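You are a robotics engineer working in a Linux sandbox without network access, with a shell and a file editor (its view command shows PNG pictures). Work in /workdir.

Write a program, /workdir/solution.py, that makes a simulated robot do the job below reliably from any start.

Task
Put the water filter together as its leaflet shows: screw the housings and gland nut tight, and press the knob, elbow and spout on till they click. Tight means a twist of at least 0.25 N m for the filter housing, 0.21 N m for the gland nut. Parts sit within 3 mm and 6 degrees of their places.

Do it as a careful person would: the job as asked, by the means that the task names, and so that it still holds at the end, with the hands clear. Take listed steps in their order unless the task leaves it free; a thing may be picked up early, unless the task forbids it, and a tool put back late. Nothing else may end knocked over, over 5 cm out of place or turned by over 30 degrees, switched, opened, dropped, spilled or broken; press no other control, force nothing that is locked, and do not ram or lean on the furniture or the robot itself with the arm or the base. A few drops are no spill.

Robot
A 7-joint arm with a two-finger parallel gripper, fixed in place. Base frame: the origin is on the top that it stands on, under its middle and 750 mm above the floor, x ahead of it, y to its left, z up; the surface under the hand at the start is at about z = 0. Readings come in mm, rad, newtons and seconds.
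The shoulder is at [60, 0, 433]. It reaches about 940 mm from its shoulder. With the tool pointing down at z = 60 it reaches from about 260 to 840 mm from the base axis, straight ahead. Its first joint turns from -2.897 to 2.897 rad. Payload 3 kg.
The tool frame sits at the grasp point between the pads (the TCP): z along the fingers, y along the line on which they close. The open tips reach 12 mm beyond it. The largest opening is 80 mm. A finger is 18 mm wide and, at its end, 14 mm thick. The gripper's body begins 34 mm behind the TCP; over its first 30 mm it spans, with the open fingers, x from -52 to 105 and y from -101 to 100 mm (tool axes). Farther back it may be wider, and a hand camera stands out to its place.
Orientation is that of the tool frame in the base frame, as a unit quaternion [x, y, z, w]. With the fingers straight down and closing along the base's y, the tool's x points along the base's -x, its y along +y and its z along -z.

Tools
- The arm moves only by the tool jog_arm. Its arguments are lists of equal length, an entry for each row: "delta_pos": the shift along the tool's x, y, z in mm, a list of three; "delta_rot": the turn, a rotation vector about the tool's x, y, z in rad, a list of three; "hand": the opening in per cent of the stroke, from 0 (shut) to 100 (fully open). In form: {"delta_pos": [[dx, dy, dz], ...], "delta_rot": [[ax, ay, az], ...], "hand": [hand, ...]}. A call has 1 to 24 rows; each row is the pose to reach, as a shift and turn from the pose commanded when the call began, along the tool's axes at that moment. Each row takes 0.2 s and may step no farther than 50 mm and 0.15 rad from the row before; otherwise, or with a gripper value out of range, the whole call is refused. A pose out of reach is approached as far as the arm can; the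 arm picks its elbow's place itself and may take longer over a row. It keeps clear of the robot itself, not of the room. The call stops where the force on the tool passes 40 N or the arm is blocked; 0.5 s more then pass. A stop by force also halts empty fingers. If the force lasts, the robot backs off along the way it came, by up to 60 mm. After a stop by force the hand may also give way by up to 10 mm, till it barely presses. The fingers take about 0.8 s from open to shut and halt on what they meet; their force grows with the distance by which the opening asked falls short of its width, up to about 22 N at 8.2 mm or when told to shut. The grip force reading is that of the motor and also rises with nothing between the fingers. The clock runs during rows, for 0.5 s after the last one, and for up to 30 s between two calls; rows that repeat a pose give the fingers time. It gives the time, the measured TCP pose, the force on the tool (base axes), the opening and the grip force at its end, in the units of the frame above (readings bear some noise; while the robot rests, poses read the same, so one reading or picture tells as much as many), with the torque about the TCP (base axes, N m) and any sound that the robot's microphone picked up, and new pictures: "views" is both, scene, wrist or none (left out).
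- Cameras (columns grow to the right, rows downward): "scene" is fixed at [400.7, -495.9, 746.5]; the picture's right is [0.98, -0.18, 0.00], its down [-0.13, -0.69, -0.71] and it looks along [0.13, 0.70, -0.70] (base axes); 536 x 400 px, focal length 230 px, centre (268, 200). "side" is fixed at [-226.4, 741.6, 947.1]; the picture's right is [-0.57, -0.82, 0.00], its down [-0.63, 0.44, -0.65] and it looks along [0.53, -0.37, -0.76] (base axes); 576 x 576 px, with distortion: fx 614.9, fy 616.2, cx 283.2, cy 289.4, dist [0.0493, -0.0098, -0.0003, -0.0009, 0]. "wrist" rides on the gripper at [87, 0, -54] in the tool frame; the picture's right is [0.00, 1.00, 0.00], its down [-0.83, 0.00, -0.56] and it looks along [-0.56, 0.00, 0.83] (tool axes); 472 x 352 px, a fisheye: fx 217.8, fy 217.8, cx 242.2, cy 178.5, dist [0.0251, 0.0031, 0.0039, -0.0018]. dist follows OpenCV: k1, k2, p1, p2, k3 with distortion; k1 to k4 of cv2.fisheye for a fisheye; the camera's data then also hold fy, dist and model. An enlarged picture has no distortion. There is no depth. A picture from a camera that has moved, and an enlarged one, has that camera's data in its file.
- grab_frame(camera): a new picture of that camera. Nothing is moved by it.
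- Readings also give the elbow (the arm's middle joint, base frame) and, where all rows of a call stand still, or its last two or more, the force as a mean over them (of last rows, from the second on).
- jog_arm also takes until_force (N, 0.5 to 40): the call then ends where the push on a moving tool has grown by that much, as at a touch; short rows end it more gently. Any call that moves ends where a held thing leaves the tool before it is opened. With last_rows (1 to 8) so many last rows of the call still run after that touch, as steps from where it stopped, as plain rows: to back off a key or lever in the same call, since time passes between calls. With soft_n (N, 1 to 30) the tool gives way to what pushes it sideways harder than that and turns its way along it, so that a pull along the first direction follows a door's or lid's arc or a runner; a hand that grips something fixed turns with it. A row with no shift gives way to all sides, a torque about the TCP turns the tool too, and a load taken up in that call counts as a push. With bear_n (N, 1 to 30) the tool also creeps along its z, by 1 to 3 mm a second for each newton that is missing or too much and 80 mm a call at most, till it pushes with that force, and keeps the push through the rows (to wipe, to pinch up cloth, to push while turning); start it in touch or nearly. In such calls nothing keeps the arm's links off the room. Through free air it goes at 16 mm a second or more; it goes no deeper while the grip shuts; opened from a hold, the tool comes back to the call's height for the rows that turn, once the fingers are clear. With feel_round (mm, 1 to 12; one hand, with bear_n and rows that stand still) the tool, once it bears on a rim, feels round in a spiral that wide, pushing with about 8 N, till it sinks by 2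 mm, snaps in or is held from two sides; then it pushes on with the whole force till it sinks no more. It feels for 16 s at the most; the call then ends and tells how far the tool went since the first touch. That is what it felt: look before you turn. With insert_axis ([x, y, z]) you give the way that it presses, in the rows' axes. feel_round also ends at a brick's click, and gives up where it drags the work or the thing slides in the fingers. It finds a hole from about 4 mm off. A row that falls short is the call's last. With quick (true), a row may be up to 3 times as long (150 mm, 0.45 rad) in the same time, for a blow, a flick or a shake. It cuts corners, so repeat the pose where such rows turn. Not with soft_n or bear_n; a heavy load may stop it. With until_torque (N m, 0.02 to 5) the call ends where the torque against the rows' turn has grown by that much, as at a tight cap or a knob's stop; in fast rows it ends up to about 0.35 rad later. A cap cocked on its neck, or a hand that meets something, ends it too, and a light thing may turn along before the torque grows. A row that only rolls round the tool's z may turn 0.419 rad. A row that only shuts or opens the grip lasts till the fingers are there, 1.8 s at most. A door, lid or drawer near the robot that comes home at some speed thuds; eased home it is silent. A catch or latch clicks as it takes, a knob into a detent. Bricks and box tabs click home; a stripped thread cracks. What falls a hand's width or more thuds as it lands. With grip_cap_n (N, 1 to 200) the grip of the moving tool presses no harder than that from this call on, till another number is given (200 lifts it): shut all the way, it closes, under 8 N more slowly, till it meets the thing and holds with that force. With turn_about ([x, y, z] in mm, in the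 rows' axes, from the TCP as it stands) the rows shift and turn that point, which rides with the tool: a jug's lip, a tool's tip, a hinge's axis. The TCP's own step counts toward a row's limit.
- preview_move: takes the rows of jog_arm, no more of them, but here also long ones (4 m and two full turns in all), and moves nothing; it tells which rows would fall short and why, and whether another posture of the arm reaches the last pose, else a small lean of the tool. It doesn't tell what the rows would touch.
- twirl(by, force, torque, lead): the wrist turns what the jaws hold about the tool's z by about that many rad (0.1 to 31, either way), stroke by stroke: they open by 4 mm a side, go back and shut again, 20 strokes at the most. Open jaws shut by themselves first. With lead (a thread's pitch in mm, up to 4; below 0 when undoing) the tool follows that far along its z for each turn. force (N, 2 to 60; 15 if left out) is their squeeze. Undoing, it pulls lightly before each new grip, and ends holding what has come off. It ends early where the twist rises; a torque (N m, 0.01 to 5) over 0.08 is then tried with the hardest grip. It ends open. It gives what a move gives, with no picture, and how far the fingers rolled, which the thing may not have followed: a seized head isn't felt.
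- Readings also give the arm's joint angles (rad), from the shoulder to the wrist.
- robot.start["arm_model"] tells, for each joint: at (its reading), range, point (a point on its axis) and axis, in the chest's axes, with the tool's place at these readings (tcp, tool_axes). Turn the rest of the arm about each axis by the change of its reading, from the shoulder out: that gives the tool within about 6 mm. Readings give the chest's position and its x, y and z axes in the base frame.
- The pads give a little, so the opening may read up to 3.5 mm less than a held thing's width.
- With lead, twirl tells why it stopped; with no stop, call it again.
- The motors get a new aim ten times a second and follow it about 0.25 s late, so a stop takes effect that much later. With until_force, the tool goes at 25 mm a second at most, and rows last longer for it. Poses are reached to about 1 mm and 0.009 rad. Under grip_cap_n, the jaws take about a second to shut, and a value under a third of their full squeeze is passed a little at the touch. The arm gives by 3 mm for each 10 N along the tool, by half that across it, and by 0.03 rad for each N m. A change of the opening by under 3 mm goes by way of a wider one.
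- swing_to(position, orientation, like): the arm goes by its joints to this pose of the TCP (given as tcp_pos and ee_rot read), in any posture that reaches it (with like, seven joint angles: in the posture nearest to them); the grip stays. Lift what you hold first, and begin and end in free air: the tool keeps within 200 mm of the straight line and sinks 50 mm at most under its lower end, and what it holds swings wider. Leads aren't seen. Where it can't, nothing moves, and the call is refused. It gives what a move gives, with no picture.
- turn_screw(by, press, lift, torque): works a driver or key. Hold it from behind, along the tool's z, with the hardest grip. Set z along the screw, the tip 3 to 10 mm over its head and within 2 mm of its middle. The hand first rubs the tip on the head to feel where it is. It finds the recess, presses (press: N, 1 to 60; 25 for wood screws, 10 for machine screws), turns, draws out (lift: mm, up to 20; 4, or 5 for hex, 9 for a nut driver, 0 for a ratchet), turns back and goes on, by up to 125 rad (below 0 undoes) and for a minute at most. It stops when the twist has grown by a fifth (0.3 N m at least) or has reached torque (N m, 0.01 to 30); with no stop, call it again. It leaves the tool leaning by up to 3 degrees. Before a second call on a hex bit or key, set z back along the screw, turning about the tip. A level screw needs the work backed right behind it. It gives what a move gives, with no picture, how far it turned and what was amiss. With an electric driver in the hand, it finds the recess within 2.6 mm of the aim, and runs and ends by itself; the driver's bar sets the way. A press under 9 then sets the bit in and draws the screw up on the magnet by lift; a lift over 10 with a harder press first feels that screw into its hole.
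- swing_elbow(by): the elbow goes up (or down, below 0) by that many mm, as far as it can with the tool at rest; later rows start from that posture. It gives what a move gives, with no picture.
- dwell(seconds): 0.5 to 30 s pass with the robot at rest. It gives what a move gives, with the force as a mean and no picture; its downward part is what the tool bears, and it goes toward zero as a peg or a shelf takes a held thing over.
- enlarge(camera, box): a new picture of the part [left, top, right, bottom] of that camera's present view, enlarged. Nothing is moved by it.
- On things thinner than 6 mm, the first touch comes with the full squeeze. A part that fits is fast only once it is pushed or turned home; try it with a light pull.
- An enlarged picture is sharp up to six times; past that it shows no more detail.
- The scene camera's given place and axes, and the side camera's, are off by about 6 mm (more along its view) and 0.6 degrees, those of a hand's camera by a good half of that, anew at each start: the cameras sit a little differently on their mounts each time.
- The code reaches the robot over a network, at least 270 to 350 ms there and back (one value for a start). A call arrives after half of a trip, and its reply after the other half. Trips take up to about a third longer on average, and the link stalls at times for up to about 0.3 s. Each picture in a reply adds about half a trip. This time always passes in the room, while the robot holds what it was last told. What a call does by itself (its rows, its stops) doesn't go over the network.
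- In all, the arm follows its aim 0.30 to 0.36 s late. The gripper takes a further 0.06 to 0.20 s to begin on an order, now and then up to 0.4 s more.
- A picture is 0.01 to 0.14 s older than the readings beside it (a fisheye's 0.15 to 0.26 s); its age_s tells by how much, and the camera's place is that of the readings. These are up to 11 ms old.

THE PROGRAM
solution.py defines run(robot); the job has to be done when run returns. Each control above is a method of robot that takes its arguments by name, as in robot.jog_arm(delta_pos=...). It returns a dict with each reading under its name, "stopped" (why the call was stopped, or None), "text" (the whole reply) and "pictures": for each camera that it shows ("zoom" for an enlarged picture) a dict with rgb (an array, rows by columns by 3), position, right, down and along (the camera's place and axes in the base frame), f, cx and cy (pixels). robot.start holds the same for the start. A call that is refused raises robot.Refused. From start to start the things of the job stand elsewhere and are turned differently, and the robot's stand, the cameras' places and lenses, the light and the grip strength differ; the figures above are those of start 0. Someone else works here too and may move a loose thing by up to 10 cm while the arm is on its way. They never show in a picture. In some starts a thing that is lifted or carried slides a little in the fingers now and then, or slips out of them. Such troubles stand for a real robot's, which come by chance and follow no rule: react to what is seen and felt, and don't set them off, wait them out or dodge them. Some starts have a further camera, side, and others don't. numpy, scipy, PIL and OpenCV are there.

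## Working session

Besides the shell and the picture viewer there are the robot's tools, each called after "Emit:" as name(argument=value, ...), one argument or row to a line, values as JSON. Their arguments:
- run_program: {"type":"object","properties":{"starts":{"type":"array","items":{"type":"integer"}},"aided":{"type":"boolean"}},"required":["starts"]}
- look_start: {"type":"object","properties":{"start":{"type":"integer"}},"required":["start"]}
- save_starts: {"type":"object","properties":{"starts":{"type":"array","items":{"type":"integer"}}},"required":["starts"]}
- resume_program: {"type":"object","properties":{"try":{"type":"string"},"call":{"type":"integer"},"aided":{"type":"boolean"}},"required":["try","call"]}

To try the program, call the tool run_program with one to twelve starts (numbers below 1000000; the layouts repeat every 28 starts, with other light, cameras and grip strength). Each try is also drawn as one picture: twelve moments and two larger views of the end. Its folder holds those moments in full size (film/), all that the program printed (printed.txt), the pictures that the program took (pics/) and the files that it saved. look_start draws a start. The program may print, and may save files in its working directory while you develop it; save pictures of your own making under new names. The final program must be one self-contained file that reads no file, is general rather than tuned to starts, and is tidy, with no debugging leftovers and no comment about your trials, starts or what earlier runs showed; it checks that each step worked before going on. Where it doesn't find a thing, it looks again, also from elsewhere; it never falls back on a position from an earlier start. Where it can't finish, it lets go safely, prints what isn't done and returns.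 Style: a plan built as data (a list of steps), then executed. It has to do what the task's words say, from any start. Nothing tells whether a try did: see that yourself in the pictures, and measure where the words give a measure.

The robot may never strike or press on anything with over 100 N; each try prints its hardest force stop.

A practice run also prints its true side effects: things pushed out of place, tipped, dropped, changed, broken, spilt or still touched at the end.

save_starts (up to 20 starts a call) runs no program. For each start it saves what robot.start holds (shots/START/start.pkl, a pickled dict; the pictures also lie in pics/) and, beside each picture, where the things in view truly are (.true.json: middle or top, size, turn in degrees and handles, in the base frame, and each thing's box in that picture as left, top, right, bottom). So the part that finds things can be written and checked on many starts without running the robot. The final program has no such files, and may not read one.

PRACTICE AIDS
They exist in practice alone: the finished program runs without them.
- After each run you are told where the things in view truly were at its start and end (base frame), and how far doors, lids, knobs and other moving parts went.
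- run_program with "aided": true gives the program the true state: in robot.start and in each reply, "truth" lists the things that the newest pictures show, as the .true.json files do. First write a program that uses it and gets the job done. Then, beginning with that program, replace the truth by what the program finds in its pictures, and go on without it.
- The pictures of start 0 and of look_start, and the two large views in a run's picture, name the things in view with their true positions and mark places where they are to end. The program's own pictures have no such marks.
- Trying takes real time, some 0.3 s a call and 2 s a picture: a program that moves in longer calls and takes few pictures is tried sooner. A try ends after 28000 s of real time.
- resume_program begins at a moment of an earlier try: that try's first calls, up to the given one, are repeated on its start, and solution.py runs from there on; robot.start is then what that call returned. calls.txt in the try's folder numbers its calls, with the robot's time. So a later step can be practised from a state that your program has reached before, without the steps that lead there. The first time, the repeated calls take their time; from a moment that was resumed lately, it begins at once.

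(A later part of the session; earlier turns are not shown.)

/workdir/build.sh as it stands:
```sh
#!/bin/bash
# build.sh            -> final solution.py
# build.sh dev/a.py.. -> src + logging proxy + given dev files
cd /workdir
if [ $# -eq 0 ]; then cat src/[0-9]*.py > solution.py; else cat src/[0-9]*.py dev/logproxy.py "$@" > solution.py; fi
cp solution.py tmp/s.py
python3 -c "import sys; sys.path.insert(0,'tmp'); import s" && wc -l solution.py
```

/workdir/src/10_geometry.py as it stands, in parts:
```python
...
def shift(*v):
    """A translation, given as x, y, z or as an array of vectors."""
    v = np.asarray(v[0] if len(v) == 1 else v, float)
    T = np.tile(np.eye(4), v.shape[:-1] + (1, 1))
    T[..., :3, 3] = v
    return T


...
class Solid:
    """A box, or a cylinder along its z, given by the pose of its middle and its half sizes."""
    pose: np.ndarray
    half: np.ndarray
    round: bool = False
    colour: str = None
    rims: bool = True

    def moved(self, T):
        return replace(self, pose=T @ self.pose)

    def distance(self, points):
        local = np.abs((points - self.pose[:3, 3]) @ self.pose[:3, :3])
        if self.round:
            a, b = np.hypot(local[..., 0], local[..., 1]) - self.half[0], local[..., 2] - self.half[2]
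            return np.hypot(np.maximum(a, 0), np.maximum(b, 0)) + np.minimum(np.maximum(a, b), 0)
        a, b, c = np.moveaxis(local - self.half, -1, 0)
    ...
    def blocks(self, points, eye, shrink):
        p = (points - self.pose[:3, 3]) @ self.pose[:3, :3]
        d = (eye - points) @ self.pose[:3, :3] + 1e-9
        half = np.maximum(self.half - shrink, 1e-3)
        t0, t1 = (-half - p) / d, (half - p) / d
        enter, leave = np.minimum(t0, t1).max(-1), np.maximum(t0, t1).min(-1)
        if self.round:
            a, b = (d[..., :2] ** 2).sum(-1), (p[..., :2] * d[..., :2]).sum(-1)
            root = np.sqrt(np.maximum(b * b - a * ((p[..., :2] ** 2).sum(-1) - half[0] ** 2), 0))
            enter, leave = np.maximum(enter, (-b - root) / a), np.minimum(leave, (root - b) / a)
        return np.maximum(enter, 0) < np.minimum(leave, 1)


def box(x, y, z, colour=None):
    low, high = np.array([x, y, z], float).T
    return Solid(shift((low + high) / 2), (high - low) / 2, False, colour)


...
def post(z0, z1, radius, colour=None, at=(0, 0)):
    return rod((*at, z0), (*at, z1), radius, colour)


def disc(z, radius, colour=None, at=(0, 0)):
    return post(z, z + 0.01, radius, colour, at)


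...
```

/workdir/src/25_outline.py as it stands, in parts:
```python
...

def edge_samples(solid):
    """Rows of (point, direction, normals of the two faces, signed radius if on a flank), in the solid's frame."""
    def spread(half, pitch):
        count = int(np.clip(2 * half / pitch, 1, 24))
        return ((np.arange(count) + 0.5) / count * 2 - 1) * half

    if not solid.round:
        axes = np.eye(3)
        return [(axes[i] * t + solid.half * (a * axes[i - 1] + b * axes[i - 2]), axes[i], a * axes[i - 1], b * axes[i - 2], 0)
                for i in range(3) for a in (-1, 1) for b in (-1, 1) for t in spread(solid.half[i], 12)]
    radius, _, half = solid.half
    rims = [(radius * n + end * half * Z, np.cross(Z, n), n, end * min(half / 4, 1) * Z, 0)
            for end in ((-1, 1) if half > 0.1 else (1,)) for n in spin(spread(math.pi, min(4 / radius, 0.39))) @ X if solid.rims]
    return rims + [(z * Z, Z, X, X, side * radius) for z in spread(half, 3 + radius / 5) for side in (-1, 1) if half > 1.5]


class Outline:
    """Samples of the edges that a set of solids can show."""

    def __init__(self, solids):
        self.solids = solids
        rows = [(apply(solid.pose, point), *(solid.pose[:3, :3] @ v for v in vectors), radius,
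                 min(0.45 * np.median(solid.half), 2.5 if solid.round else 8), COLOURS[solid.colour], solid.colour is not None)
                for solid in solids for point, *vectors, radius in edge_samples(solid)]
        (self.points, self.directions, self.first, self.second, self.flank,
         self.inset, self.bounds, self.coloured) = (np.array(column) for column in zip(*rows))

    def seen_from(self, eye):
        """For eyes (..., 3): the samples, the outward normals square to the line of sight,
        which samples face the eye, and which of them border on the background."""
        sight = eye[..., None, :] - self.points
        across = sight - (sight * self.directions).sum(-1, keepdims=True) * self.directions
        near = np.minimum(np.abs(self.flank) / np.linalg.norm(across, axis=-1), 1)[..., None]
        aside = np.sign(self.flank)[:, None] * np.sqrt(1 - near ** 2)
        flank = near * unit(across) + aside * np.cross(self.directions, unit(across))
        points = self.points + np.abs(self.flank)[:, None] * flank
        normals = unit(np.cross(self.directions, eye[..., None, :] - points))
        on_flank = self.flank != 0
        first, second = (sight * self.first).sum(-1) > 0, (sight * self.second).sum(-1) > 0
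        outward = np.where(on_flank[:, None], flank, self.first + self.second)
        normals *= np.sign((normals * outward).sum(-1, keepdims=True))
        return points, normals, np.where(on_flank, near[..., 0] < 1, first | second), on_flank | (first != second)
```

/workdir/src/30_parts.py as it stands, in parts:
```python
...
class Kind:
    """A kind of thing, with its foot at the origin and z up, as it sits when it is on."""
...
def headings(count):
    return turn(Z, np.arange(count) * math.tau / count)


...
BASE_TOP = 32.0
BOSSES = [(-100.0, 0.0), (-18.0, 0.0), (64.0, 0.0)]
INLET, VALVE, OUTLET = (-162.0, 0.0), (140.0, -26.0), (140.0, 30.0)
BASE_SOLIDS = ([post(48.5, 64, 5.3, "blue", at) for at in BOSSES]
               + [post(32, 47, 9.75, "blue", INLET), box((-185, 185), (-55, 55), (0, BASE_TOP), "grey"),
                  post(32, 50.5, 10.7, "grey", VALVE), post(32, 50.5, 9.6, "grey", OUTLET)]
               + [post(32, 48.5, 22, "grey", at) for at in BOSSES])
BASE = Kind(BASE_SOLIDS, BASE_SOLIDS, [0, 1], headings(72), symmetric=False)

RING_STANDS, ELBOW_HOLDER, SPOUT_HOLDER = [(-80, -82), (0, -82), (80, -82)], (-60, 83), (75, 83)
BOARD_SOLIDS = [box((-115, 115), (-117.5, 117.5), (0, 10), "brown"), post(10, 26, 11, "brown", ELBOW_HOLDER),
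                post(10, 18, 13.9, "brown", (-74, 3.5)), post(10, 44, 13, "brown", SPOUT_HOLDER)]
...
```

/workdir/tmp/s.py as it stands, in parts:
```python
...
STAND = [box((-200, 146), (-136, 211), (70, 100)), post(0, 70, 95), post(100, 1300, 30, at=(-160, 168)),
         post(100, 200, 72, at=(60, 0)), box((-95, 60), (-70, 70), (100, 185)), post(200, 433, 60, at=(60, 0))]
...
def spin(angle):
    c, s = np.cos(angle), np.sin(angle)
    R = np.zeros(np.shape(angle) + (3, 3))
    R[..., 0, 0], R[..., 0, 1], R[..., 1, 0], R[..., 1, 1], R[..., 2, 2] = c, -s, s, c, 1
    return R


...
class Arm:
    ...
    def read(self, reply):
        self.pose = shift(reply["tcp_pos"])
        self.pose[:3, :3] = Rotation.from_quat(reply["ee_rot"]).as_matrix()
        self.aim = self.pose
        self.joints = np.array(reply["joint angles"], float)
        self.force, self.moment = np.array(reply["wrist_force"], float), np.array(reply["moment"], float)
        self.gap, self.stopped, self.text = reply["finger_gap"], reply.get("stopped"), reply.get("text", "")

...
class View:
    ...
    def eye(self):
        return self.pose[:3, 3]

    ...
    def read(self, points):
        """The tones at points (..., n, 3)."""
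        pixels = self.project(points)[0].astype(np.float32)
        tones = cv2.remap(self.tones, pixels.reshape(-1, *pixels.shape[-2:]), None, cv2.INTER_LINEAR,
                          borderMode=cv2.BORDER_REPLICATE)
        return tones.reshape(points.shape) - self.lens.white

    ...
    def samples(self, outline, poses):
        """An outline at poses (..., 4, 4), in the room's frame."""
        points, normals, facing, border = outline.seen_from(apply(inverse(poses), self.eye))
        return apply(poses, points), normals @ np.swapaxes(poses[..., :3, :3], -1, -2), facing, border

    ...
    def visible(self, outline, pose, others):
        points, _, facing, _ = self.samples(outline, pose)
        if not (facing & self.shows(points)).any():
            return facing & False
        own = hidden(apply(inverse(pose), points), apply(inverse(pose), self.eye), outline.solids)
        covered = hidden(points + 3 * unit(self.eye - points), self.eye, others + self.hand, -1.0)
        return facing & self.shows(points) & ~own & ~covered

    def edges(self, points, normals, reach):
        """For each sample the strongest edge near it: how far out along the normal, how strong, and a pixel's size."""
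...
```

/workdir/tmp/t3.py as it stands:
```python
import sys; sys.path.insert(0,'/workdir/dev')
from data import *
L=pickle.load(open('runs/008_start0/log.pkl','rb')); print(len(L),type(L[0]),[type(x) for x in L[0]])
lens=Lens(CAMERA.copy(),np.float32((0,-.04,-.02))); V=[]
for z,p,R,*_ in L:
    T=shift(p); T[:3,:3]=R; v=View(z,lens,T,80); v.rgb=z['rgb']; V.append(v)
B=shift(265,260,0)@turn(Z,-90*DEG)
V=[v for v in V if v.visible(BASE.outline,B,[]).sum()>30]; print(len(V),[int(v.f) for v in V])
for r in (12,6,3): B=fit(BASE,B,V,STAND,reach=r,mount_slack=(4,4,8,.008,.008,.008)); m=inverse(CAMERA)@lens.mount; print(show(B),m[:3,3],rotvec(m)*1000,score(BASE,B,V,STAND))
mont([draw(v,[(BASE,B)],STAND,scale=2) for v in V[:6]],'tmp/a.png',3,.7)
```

View /workdir/tmp/a.png

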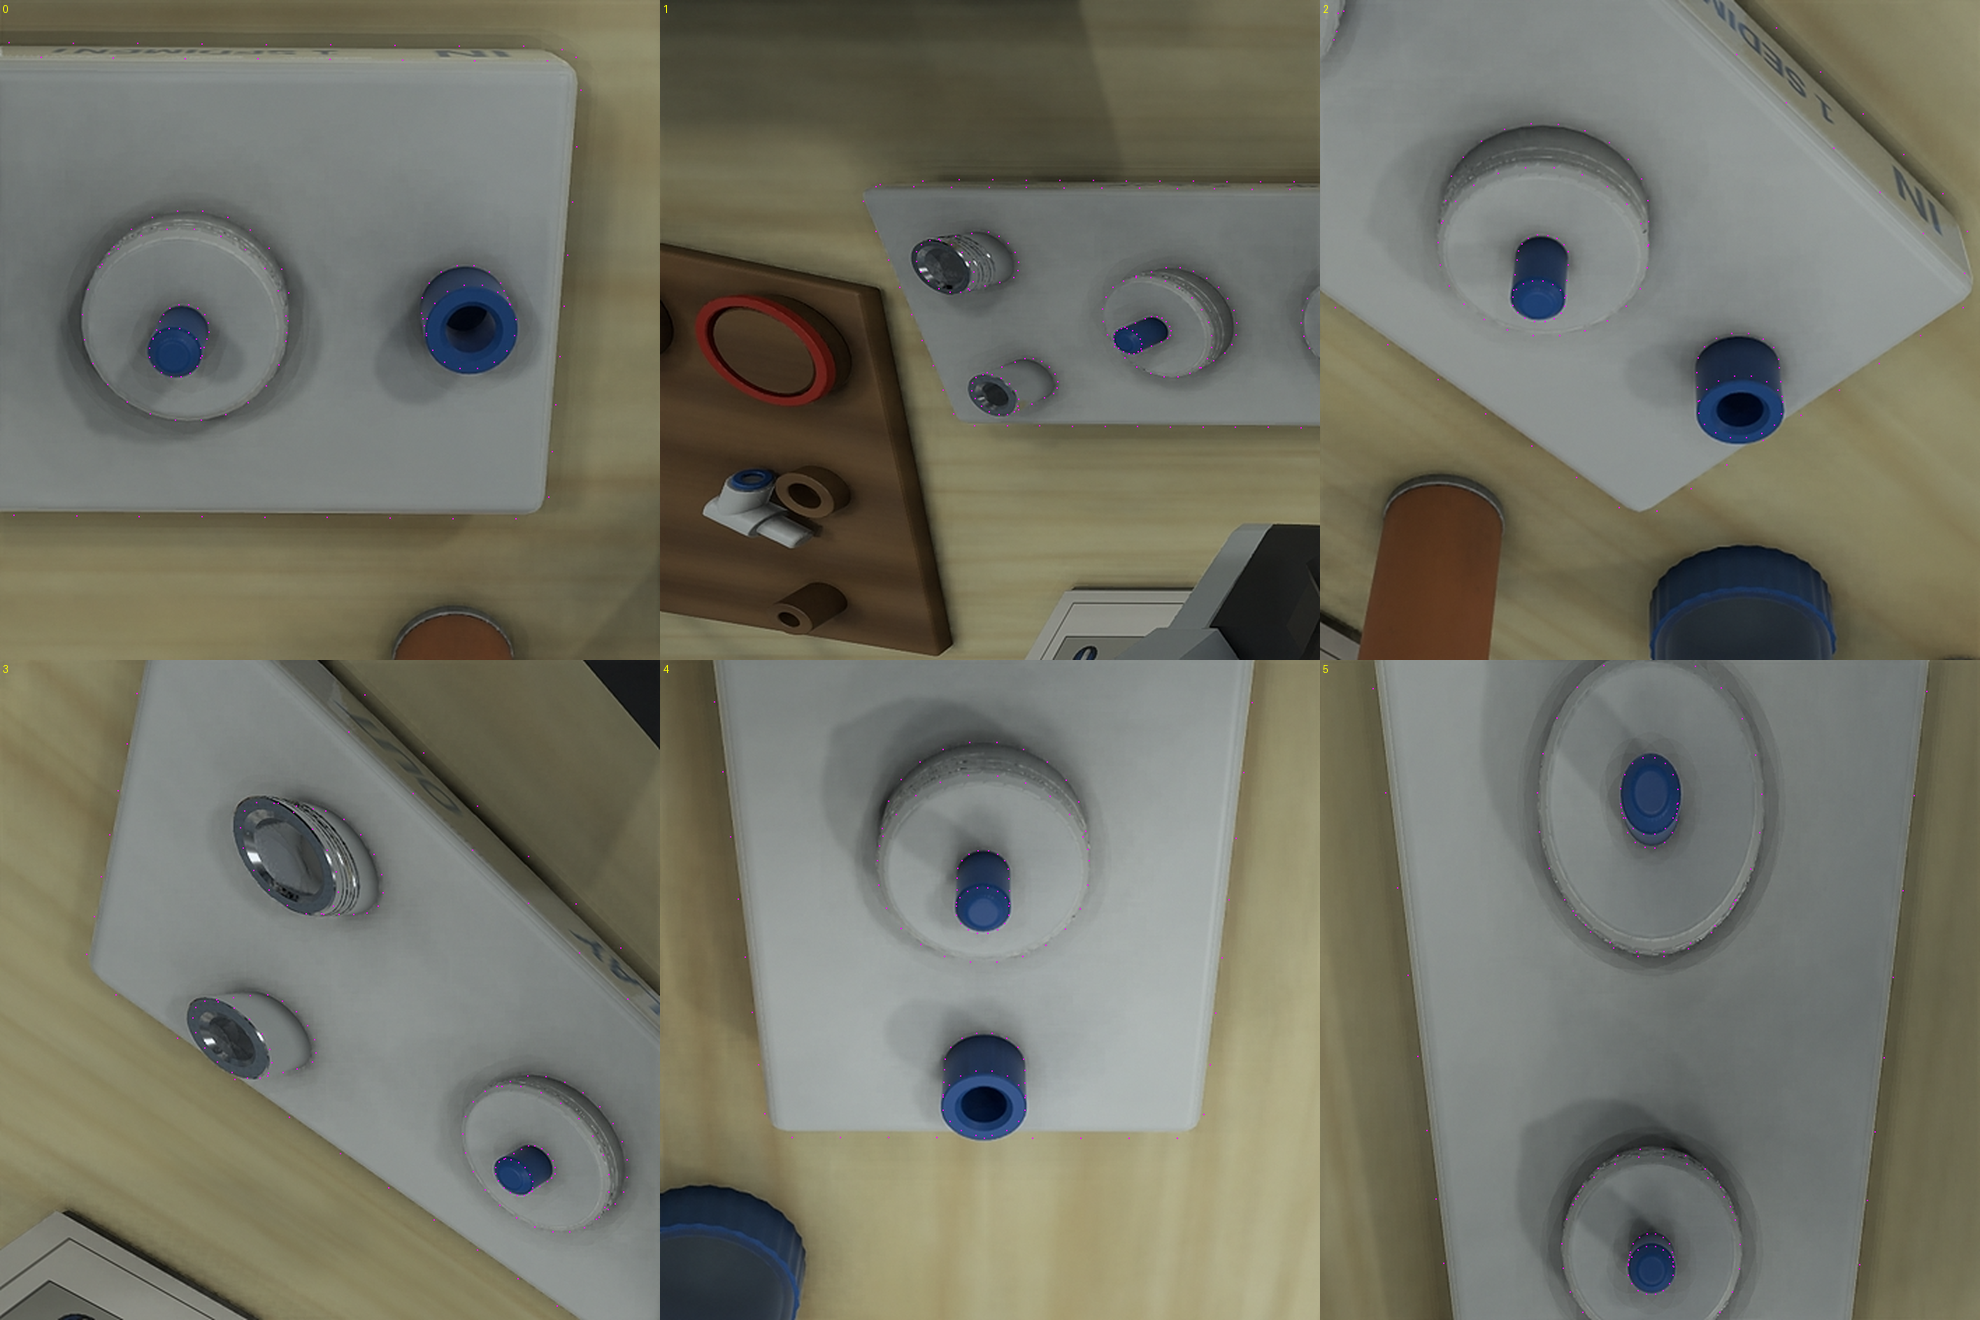

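```bash
cd /workdir; python3 - <<'EOF'
s=open('src/10_geometry.py').read()
s=s.replace("    rims: bool = True\n","    rims: bool = True\n    bevel: float = 0.0\n")
s=s.replace("half = np.maximum(self.half - shrink, 1e-3)","half = np.maximum(self.half - shrink - 0.3 * self.bevel, 1e-3)")
s=s.replace('''def box(x, y, z, colour=None):
    low, high = np.array([x, y, z], float).T
    return Solid(shift((low + high) / 2), (high - low) / 2, False, colour)''','''def box(x, y, z, colour=None, bevel=0.0):
    low, high = np.array([x, y, z], float).T
    return Solid(shift((low + high) / 2), (high - low) / 2, False, colour, bevel=bevel)''')
open('src/10_geometry.py','w').write(s)
s=open('src/25_outline.py').read()
a=s.index("def edge_samples"); b=s.index("class Outline")
s=s[:a]+'''def edge_samples(solid):
    """Rows of (point, direction, normals of the two faces, signed radius of a rounded edge), in the solid's frame."""
    def spread(half, pitch):
        count = int(np.clip(2 * half / pitch, 1, 24))
        return ((np.arange(count) + 0.5) / count * 2 - 1) * half

    if not solid.round:
        axes, half = np.eye(3), solid.half - solid.bevel
        return [(axes[i] * t + half * (a * axes[i - 1] + b * axes[i - 2]), axes[i], a * axes[i - 1], b * axes[i - 2], radius)
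                for i in range(3) for a in (-1, 1) for b in (-1, 1) for t in spread(half[i], 16)
                for radius in {-solid.bevel, solid.bevel}]
    radius, _, half = solid.half
    rims = [(radius * n + end * half * Z, np.cross(Z, n), n, end * min(half / 4, 1) * Z, 0)
            for end in ((-1, 1) if half > 0.1 else (1,)) for n in spin(spread(math.pi, min(4 / radius, 0.39))) @ X if solid.rims]
    return rims + [(z * Z, Z, 0 * Z, 0 * Z, side * radius) for z in spread(half, 3 + radius / 5) for side in (-1, 1) if half > 1.5]


'''+s[b:]
a=s.index("        on_flank = self.flank != 0")
s=s[:a]+'''        rounded = self.flank != 0
        towards = np.where(rounded[:, None], flank, sight)
        first, second = (towards * self.first).sum(-1) >= 0, (towards * self.second).sum(-1) >= 0
        outward = np.where(rounded[:, None], flank, self.first + self.second)
        normals *= np.sign((normals * outward).sum(-1, keepdims=True))
        facing = np.where(rounded, first & second & (near[..., 0] < 1), first | second)
        return points, normals, facing, rounded | (first != second)
'''
open('src/25_outline.py','w').write(s)
s=open('src/30_parts.py').read()
s=s.replace('(0, BASE_TOP), "grey"),','(0, BASE_TOP), "grey", 4),').replace('(0, 10), "brown"),','(0, 10), "brown", 1),')
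s=s.replace("BASE = Kind(BASE_SOLIDS, BASE_SOLIDS, [0, 1], headings(72), symmetric=False)",'''BASE_SHAPE = ([post(48.5, 62, 5.3, "blue", at) for at in BOSSES] + BASE_SOLIDS[3:7] + [post(32, 47, 22, "grey", at) for at in BOSSES]
              + [disc(47, 5.3, at=INLET)])
BASE = Kind(BASE_SOLIDS, BASE_SHAPE, [0, 1], headings(72), symmetric=False)''')
open('src/30_parts.py','w').write(s)
EOF
./build.sh; cat >> dev/data.py <<'EOF'
def residuals(kind,pairs,others=[]):
    """median outward offsets per solid and sort of edge; pairs=(view,pose)"""
    o=kind.outline; idx=np.concatenate([[k]*len(edge_samples(s)) for k,s in enumerate(kind.shape)]); R={}
    for v,pose in pairs:
        seen=v.visible(o,pose,others)
        if not seen.any(): continue
        P,N,_,border=v.samples(o,pose); off,st,px=v.edges(P[seen],N[seen],2.0)
        ax=np.array([kind.shape[k].pose[:3,2] for k in idx]); top=(o.second*ax).sum(-1)
        for k,t,fl,b,x,s_ in zip(idx[seen],top[seen],o.flank[seen],border[seen],off,st):
            R.setdefault((int(k),'flank' if fl and not t else ('top' if t>0 else 'bot' if t<0 else 'side')+('' if b else '-in')),[]).append((x,s_))
    for k in sorted({k for k,_ in R}):
        s=kind.shape[k]; print(f'  {k} r{s.half[0]:.1f} z{s.pose[2,3]-s.half[2]:.1f}..{s.pose[2,3]+s.half[2]:.1f}',' | '.join(f'{w} n{len(v)} {np.median([a[0] for a in v]):+.2f}~{np.median(np.abs(np.array(v)[:,0]-np.median(np.array(v)[:,0]))):.2f} s{np.median([a[1] for a in v]):.2f}' for (kk,w),v in sorted(R.items()) if kk==k))
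EOF
cat >> tmp/t3.py <<'EOF'
residuals(BASE,[(v,B) for v in V],STAND)
EOF
python3 tmp/t3.py
```

```text
921 solution.py
46 <class 'tuple'> [<class 'dict'>, <class 'numpy.ndarray'>, <class 'numpy.ndarray'>, <class 'str'>, <class 'numpy.ndarray'>]
24 [815, 424, 1037, 507, 933, 652, 933, 414, 933, 800, 1331, 1348, 654, 933, 245, 862, 769, 933, 426, 815, 1314, 1327, 542, 978]
(264.9,260.1,-0.0) yaw -90.0 tilt 0 [ 1.73  2.56 10.64] [ 2.24  2.31 -5.42] 0.7833385170500233
(264.9,260.1,-0.0) yaw -90.0 tilt 0 [ 1.73  2.56 10.64] [ 2.26  2.31 -5.45] 0.7833790649410728
(264.9,260.1,-0.0) yaw -90.0 tilt 0 [ 1.74  2.57 10.64] [ 2.27  2.29 -5.44] 0.783361435463657
  0 r5.3 z48.5..62.0 bot n87 -0.06~0.19 s0.50 | flank n66 -0.16~0.18 s0.48 | top n83 +0.05~0.14 s0.59 | top-in n87 +0.07~0.13 s0.42
  1 r5.3 z48.5..62.0 bot n47 -0.22~0.25 s0.50 | flank n32 -0.26~0.22 s0.50 | top n49 +0.01~0.10 s0.62 | top-in n42 +0.10~0.16 s0.50
  2 r5.3 z48.5..62.0 bot n87 -0.09~0.19 s0.50 | flank n66 -0.19~0.14 s0.48 | top n89 +0.05~0.17 s0.58 | top-in n87 +0.11~0.20 s0.44
  3 r9.8 z32.0..47.0 bot n86 -0.25~0.29 s0.45 | flank n66 -0.14~0.20 s0.40 | top n86 +0.45~0.24 s0.60 | top-in n88 -0.07~0.21 s0.31
  4 r185.0 z0.0..32.0 bot n16 -0.41~1.11 s0.17 | flank n411 -0.15~0.16 s0.20 | top n89 -0.23~0.22 s0.21
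  5 r10.7 z32.0..50.5 bot n78 -0.00~0.33 s0.10 | flank n61 +0.01~0.30 s0.16 | top n85 -0.04~0.22 s0.20 | top-in n75 +0.18~0.25 s0.20
  6 r9.6 z32.0..50.5 bot n85 +0.02~0.30 s0.09 | flank n66 +0.01~0.30 s0.12 | top n91 -0.05~0.19 s0.23 | top-in n85 +0.15~0.24 s0.22
  7 r22.0 z32.0..47.0 bot n127 -0.14~0.29 s0.10 | flank n44 +0.04~0.27 s0.07 | top n134 -0.20~0.19 s0.04 | top-in n123 +0.02~0.25 s0.08
  8 r22.0 z32.0..47.0 bot n70 +0.18~0.25 s0.13 | flank n26 +0.10~0.27 s0.07 | top n84 -0.20~0.24 s0.05 | top-in n64 +0.08~0.32 s0.09
  9 r22.0 z32.0..47.0 bot n112 -0.09~0.21 s0.11 | flank n44 +0.13~0.27 s0.09 | top n144 -0.10~0.27 s0.07 | top-in n114 +0.28~0.35 s0.08
  10 r5.3 z47.0..47.0 top n88 -0.02~0.15 s0.51 | top-in n88 -0.06~0.19 s0.59
```

```bash
cd /workdir && ls -la . src dev tmp && wc -l src/*.py && cat build.sh last.sh
```

```text
.:
total 100
drwxr-xr-x  9 agent agent  4096 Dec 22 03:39 .
drwxr-xr-x 22 root  root   4096 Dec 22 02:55 ..
-rwxr-xr-x  1 agent agent   352 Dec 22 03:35 build.sh
drwxr-xr-x  2 agent agent  4096 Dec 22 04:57 dev
-rwxr-xr-x  1 agent agent   200 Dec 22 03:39 last.sh
-rw-r--r--  1 agent agent   734 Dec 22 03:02 mont.py
drwxr-xr-x  2 agent agent  4096 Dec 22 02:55 pics
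drwxr-xr-x 38 agent agent  4096 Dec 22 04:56 runs
drwxr-xr-x 30 agent agent  4096 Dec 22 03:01 shots
-rw-r--r--  1 agent agent 44310 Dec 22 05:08 solution.py
drwxr-xr-x  2 agent agent  4096 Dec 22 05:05 src
drwxr-xr-x  3 agent agent  4096 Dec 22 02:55 start0
drwxr-xr-x  2 agent agent  4096 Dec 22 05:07 tmp

dev:
total 60
drwxr-xr-x 2 agent agent 4096 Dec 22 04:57 .
drwxr-xr-x 9 agent agent 4096 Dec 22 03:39 ..
-rw-r--r-- 1 agent agent 4291 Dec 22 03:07 core.py
-rw-r--r-- 1 agent agent 3062 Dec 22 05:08 data.py
-rw-r--r-- 1 agent agent 1504 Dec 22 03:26 e1.py
-rw-r--r-- 1 agent agent 3949 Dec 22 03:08 kin.py
-rw-r--r-- 1 agent agent  651 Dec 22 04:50 layouts.py
-rw-r--r-- 1 agent agent 2196 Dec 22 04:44 logproxy.py
-rw-r--r-- 1 agent agent 1253 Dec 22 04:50 map.py
-rw-r--r-- 1 agent agent 4347 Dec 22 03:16 meas.py
-rw-r--r-- 1 agent agent 2849 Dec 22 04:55 survey.py
-rw-r--r-- 1 agent agent  525 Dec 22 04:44 x1.py
-rw-r--r-- 1 agent agent 3817 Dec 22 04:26 xhead.py

src:
total 64
drwxr-xr-x 2 agent agent 4096 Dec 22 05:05 .
drwxr-xr-x 9 agent agent 4096 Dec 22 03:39 ..
-rw-r--r-- 1 agent agent 6065 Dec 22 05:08 10_geometry.py
-rw-r--r-- 1 agent agent 7405 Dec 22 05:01 20_kinematics.py
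-rw-r--r-- 1 agent agent 3855 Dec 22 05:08 25_outline.py
-rw-r--r-- 1 agent agent 5076 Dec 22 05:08 30_parts.py
-rw-r--r-- 1 agent agent 2694 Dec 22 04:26 40_arm.py
-rw-r--r-- 1 agent agent 9758 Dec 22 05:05 45_vision.py
-rw-r--r-- 1 agent agent 3081 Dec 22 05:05 47_room.py
-rw-r--r-- 1 agent agent 6376 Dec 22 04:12 50_planner.py

tmp:
total 3984
drwxr-xr-x 2 agent agent    4096 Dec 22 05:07 .
drwxr-xr-x 9 agent agent    4096 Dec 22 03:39 ..
-rw-r--r-- 1 agent agent 2452687 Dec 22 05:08 a.png
-rw-r--r-- 1 agent agent 1448389 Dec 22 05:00 b.png
-rw-r--r-- 1 agent agent    4548 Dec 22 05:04 bases.pkl
-rw-r--r-- 1 agent agent    8240 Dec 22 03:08 lib.py
-rw-r--r-- 1 agent agent    1704 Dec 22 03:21 m1.py
-rw-r--r-- 1 agent agent    1492 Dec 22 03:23 m2.py
-rw-r--r-- 1 agent agent    2568 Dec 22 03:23 m3.py
-rw-r--r-- 1 agent agent     631 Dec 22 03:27 m4.py
-rw-r--r-- 1 agent agent   11208 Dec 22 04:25 o.txt
-rw-r--r-- 1 agent agent    1196 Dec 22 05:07 o1
-rw-r--r-- 1 agent agent    1195 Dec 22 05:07 o2
-rw-r--r-- 1 agent agent    3024 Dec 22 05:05 room0.pkl
-rw-r--r-- 1 agent agent    3024 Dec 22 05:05 room1.pkl
-rw-r--r-- 1 agent agent    3024 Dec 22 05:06 room10.pkl
-rw-r--r-- 1 agent agent    3024 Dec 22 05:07 room11.pkl
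-rw-r--r-- 1 agent agent    3024 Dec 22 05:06 room2.pkl
-rw-r--r-- 1 agent agent    3024 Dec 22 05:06 room3.pkl
-rw-r--r-- 1 agent agent    3024 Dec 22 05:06 room4.pkl
-rw-r--r-- 1 agent agent    3024 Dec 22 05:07 room5.pkl
-rw-r--r-- 1 agent agent    3024 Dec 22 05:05 room6.pkl
-rw-r--r-- 1 agent agent    3024 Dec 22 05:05 room7.pkl
-rw-r--r-- 1 agent agent    3024 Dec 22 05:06 room8.pkl
-rw-r--r-- 1 agent agent    3024 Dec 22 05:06 room9.pkl
-rw-r--r-- 1 agent agent   44310 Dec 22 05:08 s.py
-rw-r--r-- 1 agent agent     958 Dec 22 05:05 t.py
-rw-r--r-- 1 agent agent     756 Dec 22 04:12 t1.py
-rw-r--r-- 1 agent agent    1029 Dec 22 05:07 t2.py
-rw-r--r-- 1 agent agent     739 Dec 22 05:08 t3.py
  176 src/10_geometry.py
  137 src/20_kinematics.py
   69 src/25_outline.py
  102 src/30_parts.py
   55 src/40_arm.py
  182 src/45_vision.py
   58 src/47_room.py
  142 src/50_planner.py
  921 total
#!/bin/bash
# build.sh            -> final solution.py
# build.sh dev/a.py.. -> src + logging proxy + given dev files
cd /workdir
if [ $# -eq 0 ]; then cat src/[0-9]*.py > solution.py; else cat src/[0-9]*.py dev/logproxy.py "$@" > solution.py; fi
cp solution.py tmp/s.py
python3 -c "import sys; sys.path.insert(0,'tmp'); import s" && wc -l solution.py
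#!/bin/bash
# print out.txt of the newest run (or given run number)
if [ -n "$1" ]; then d=$(ls -d /workdir/runs/$1*); else d=$(ls -d /workdir/runs/* | tail -1); fi
cat $d/out.txt | cut -c1-${W:-400}
```

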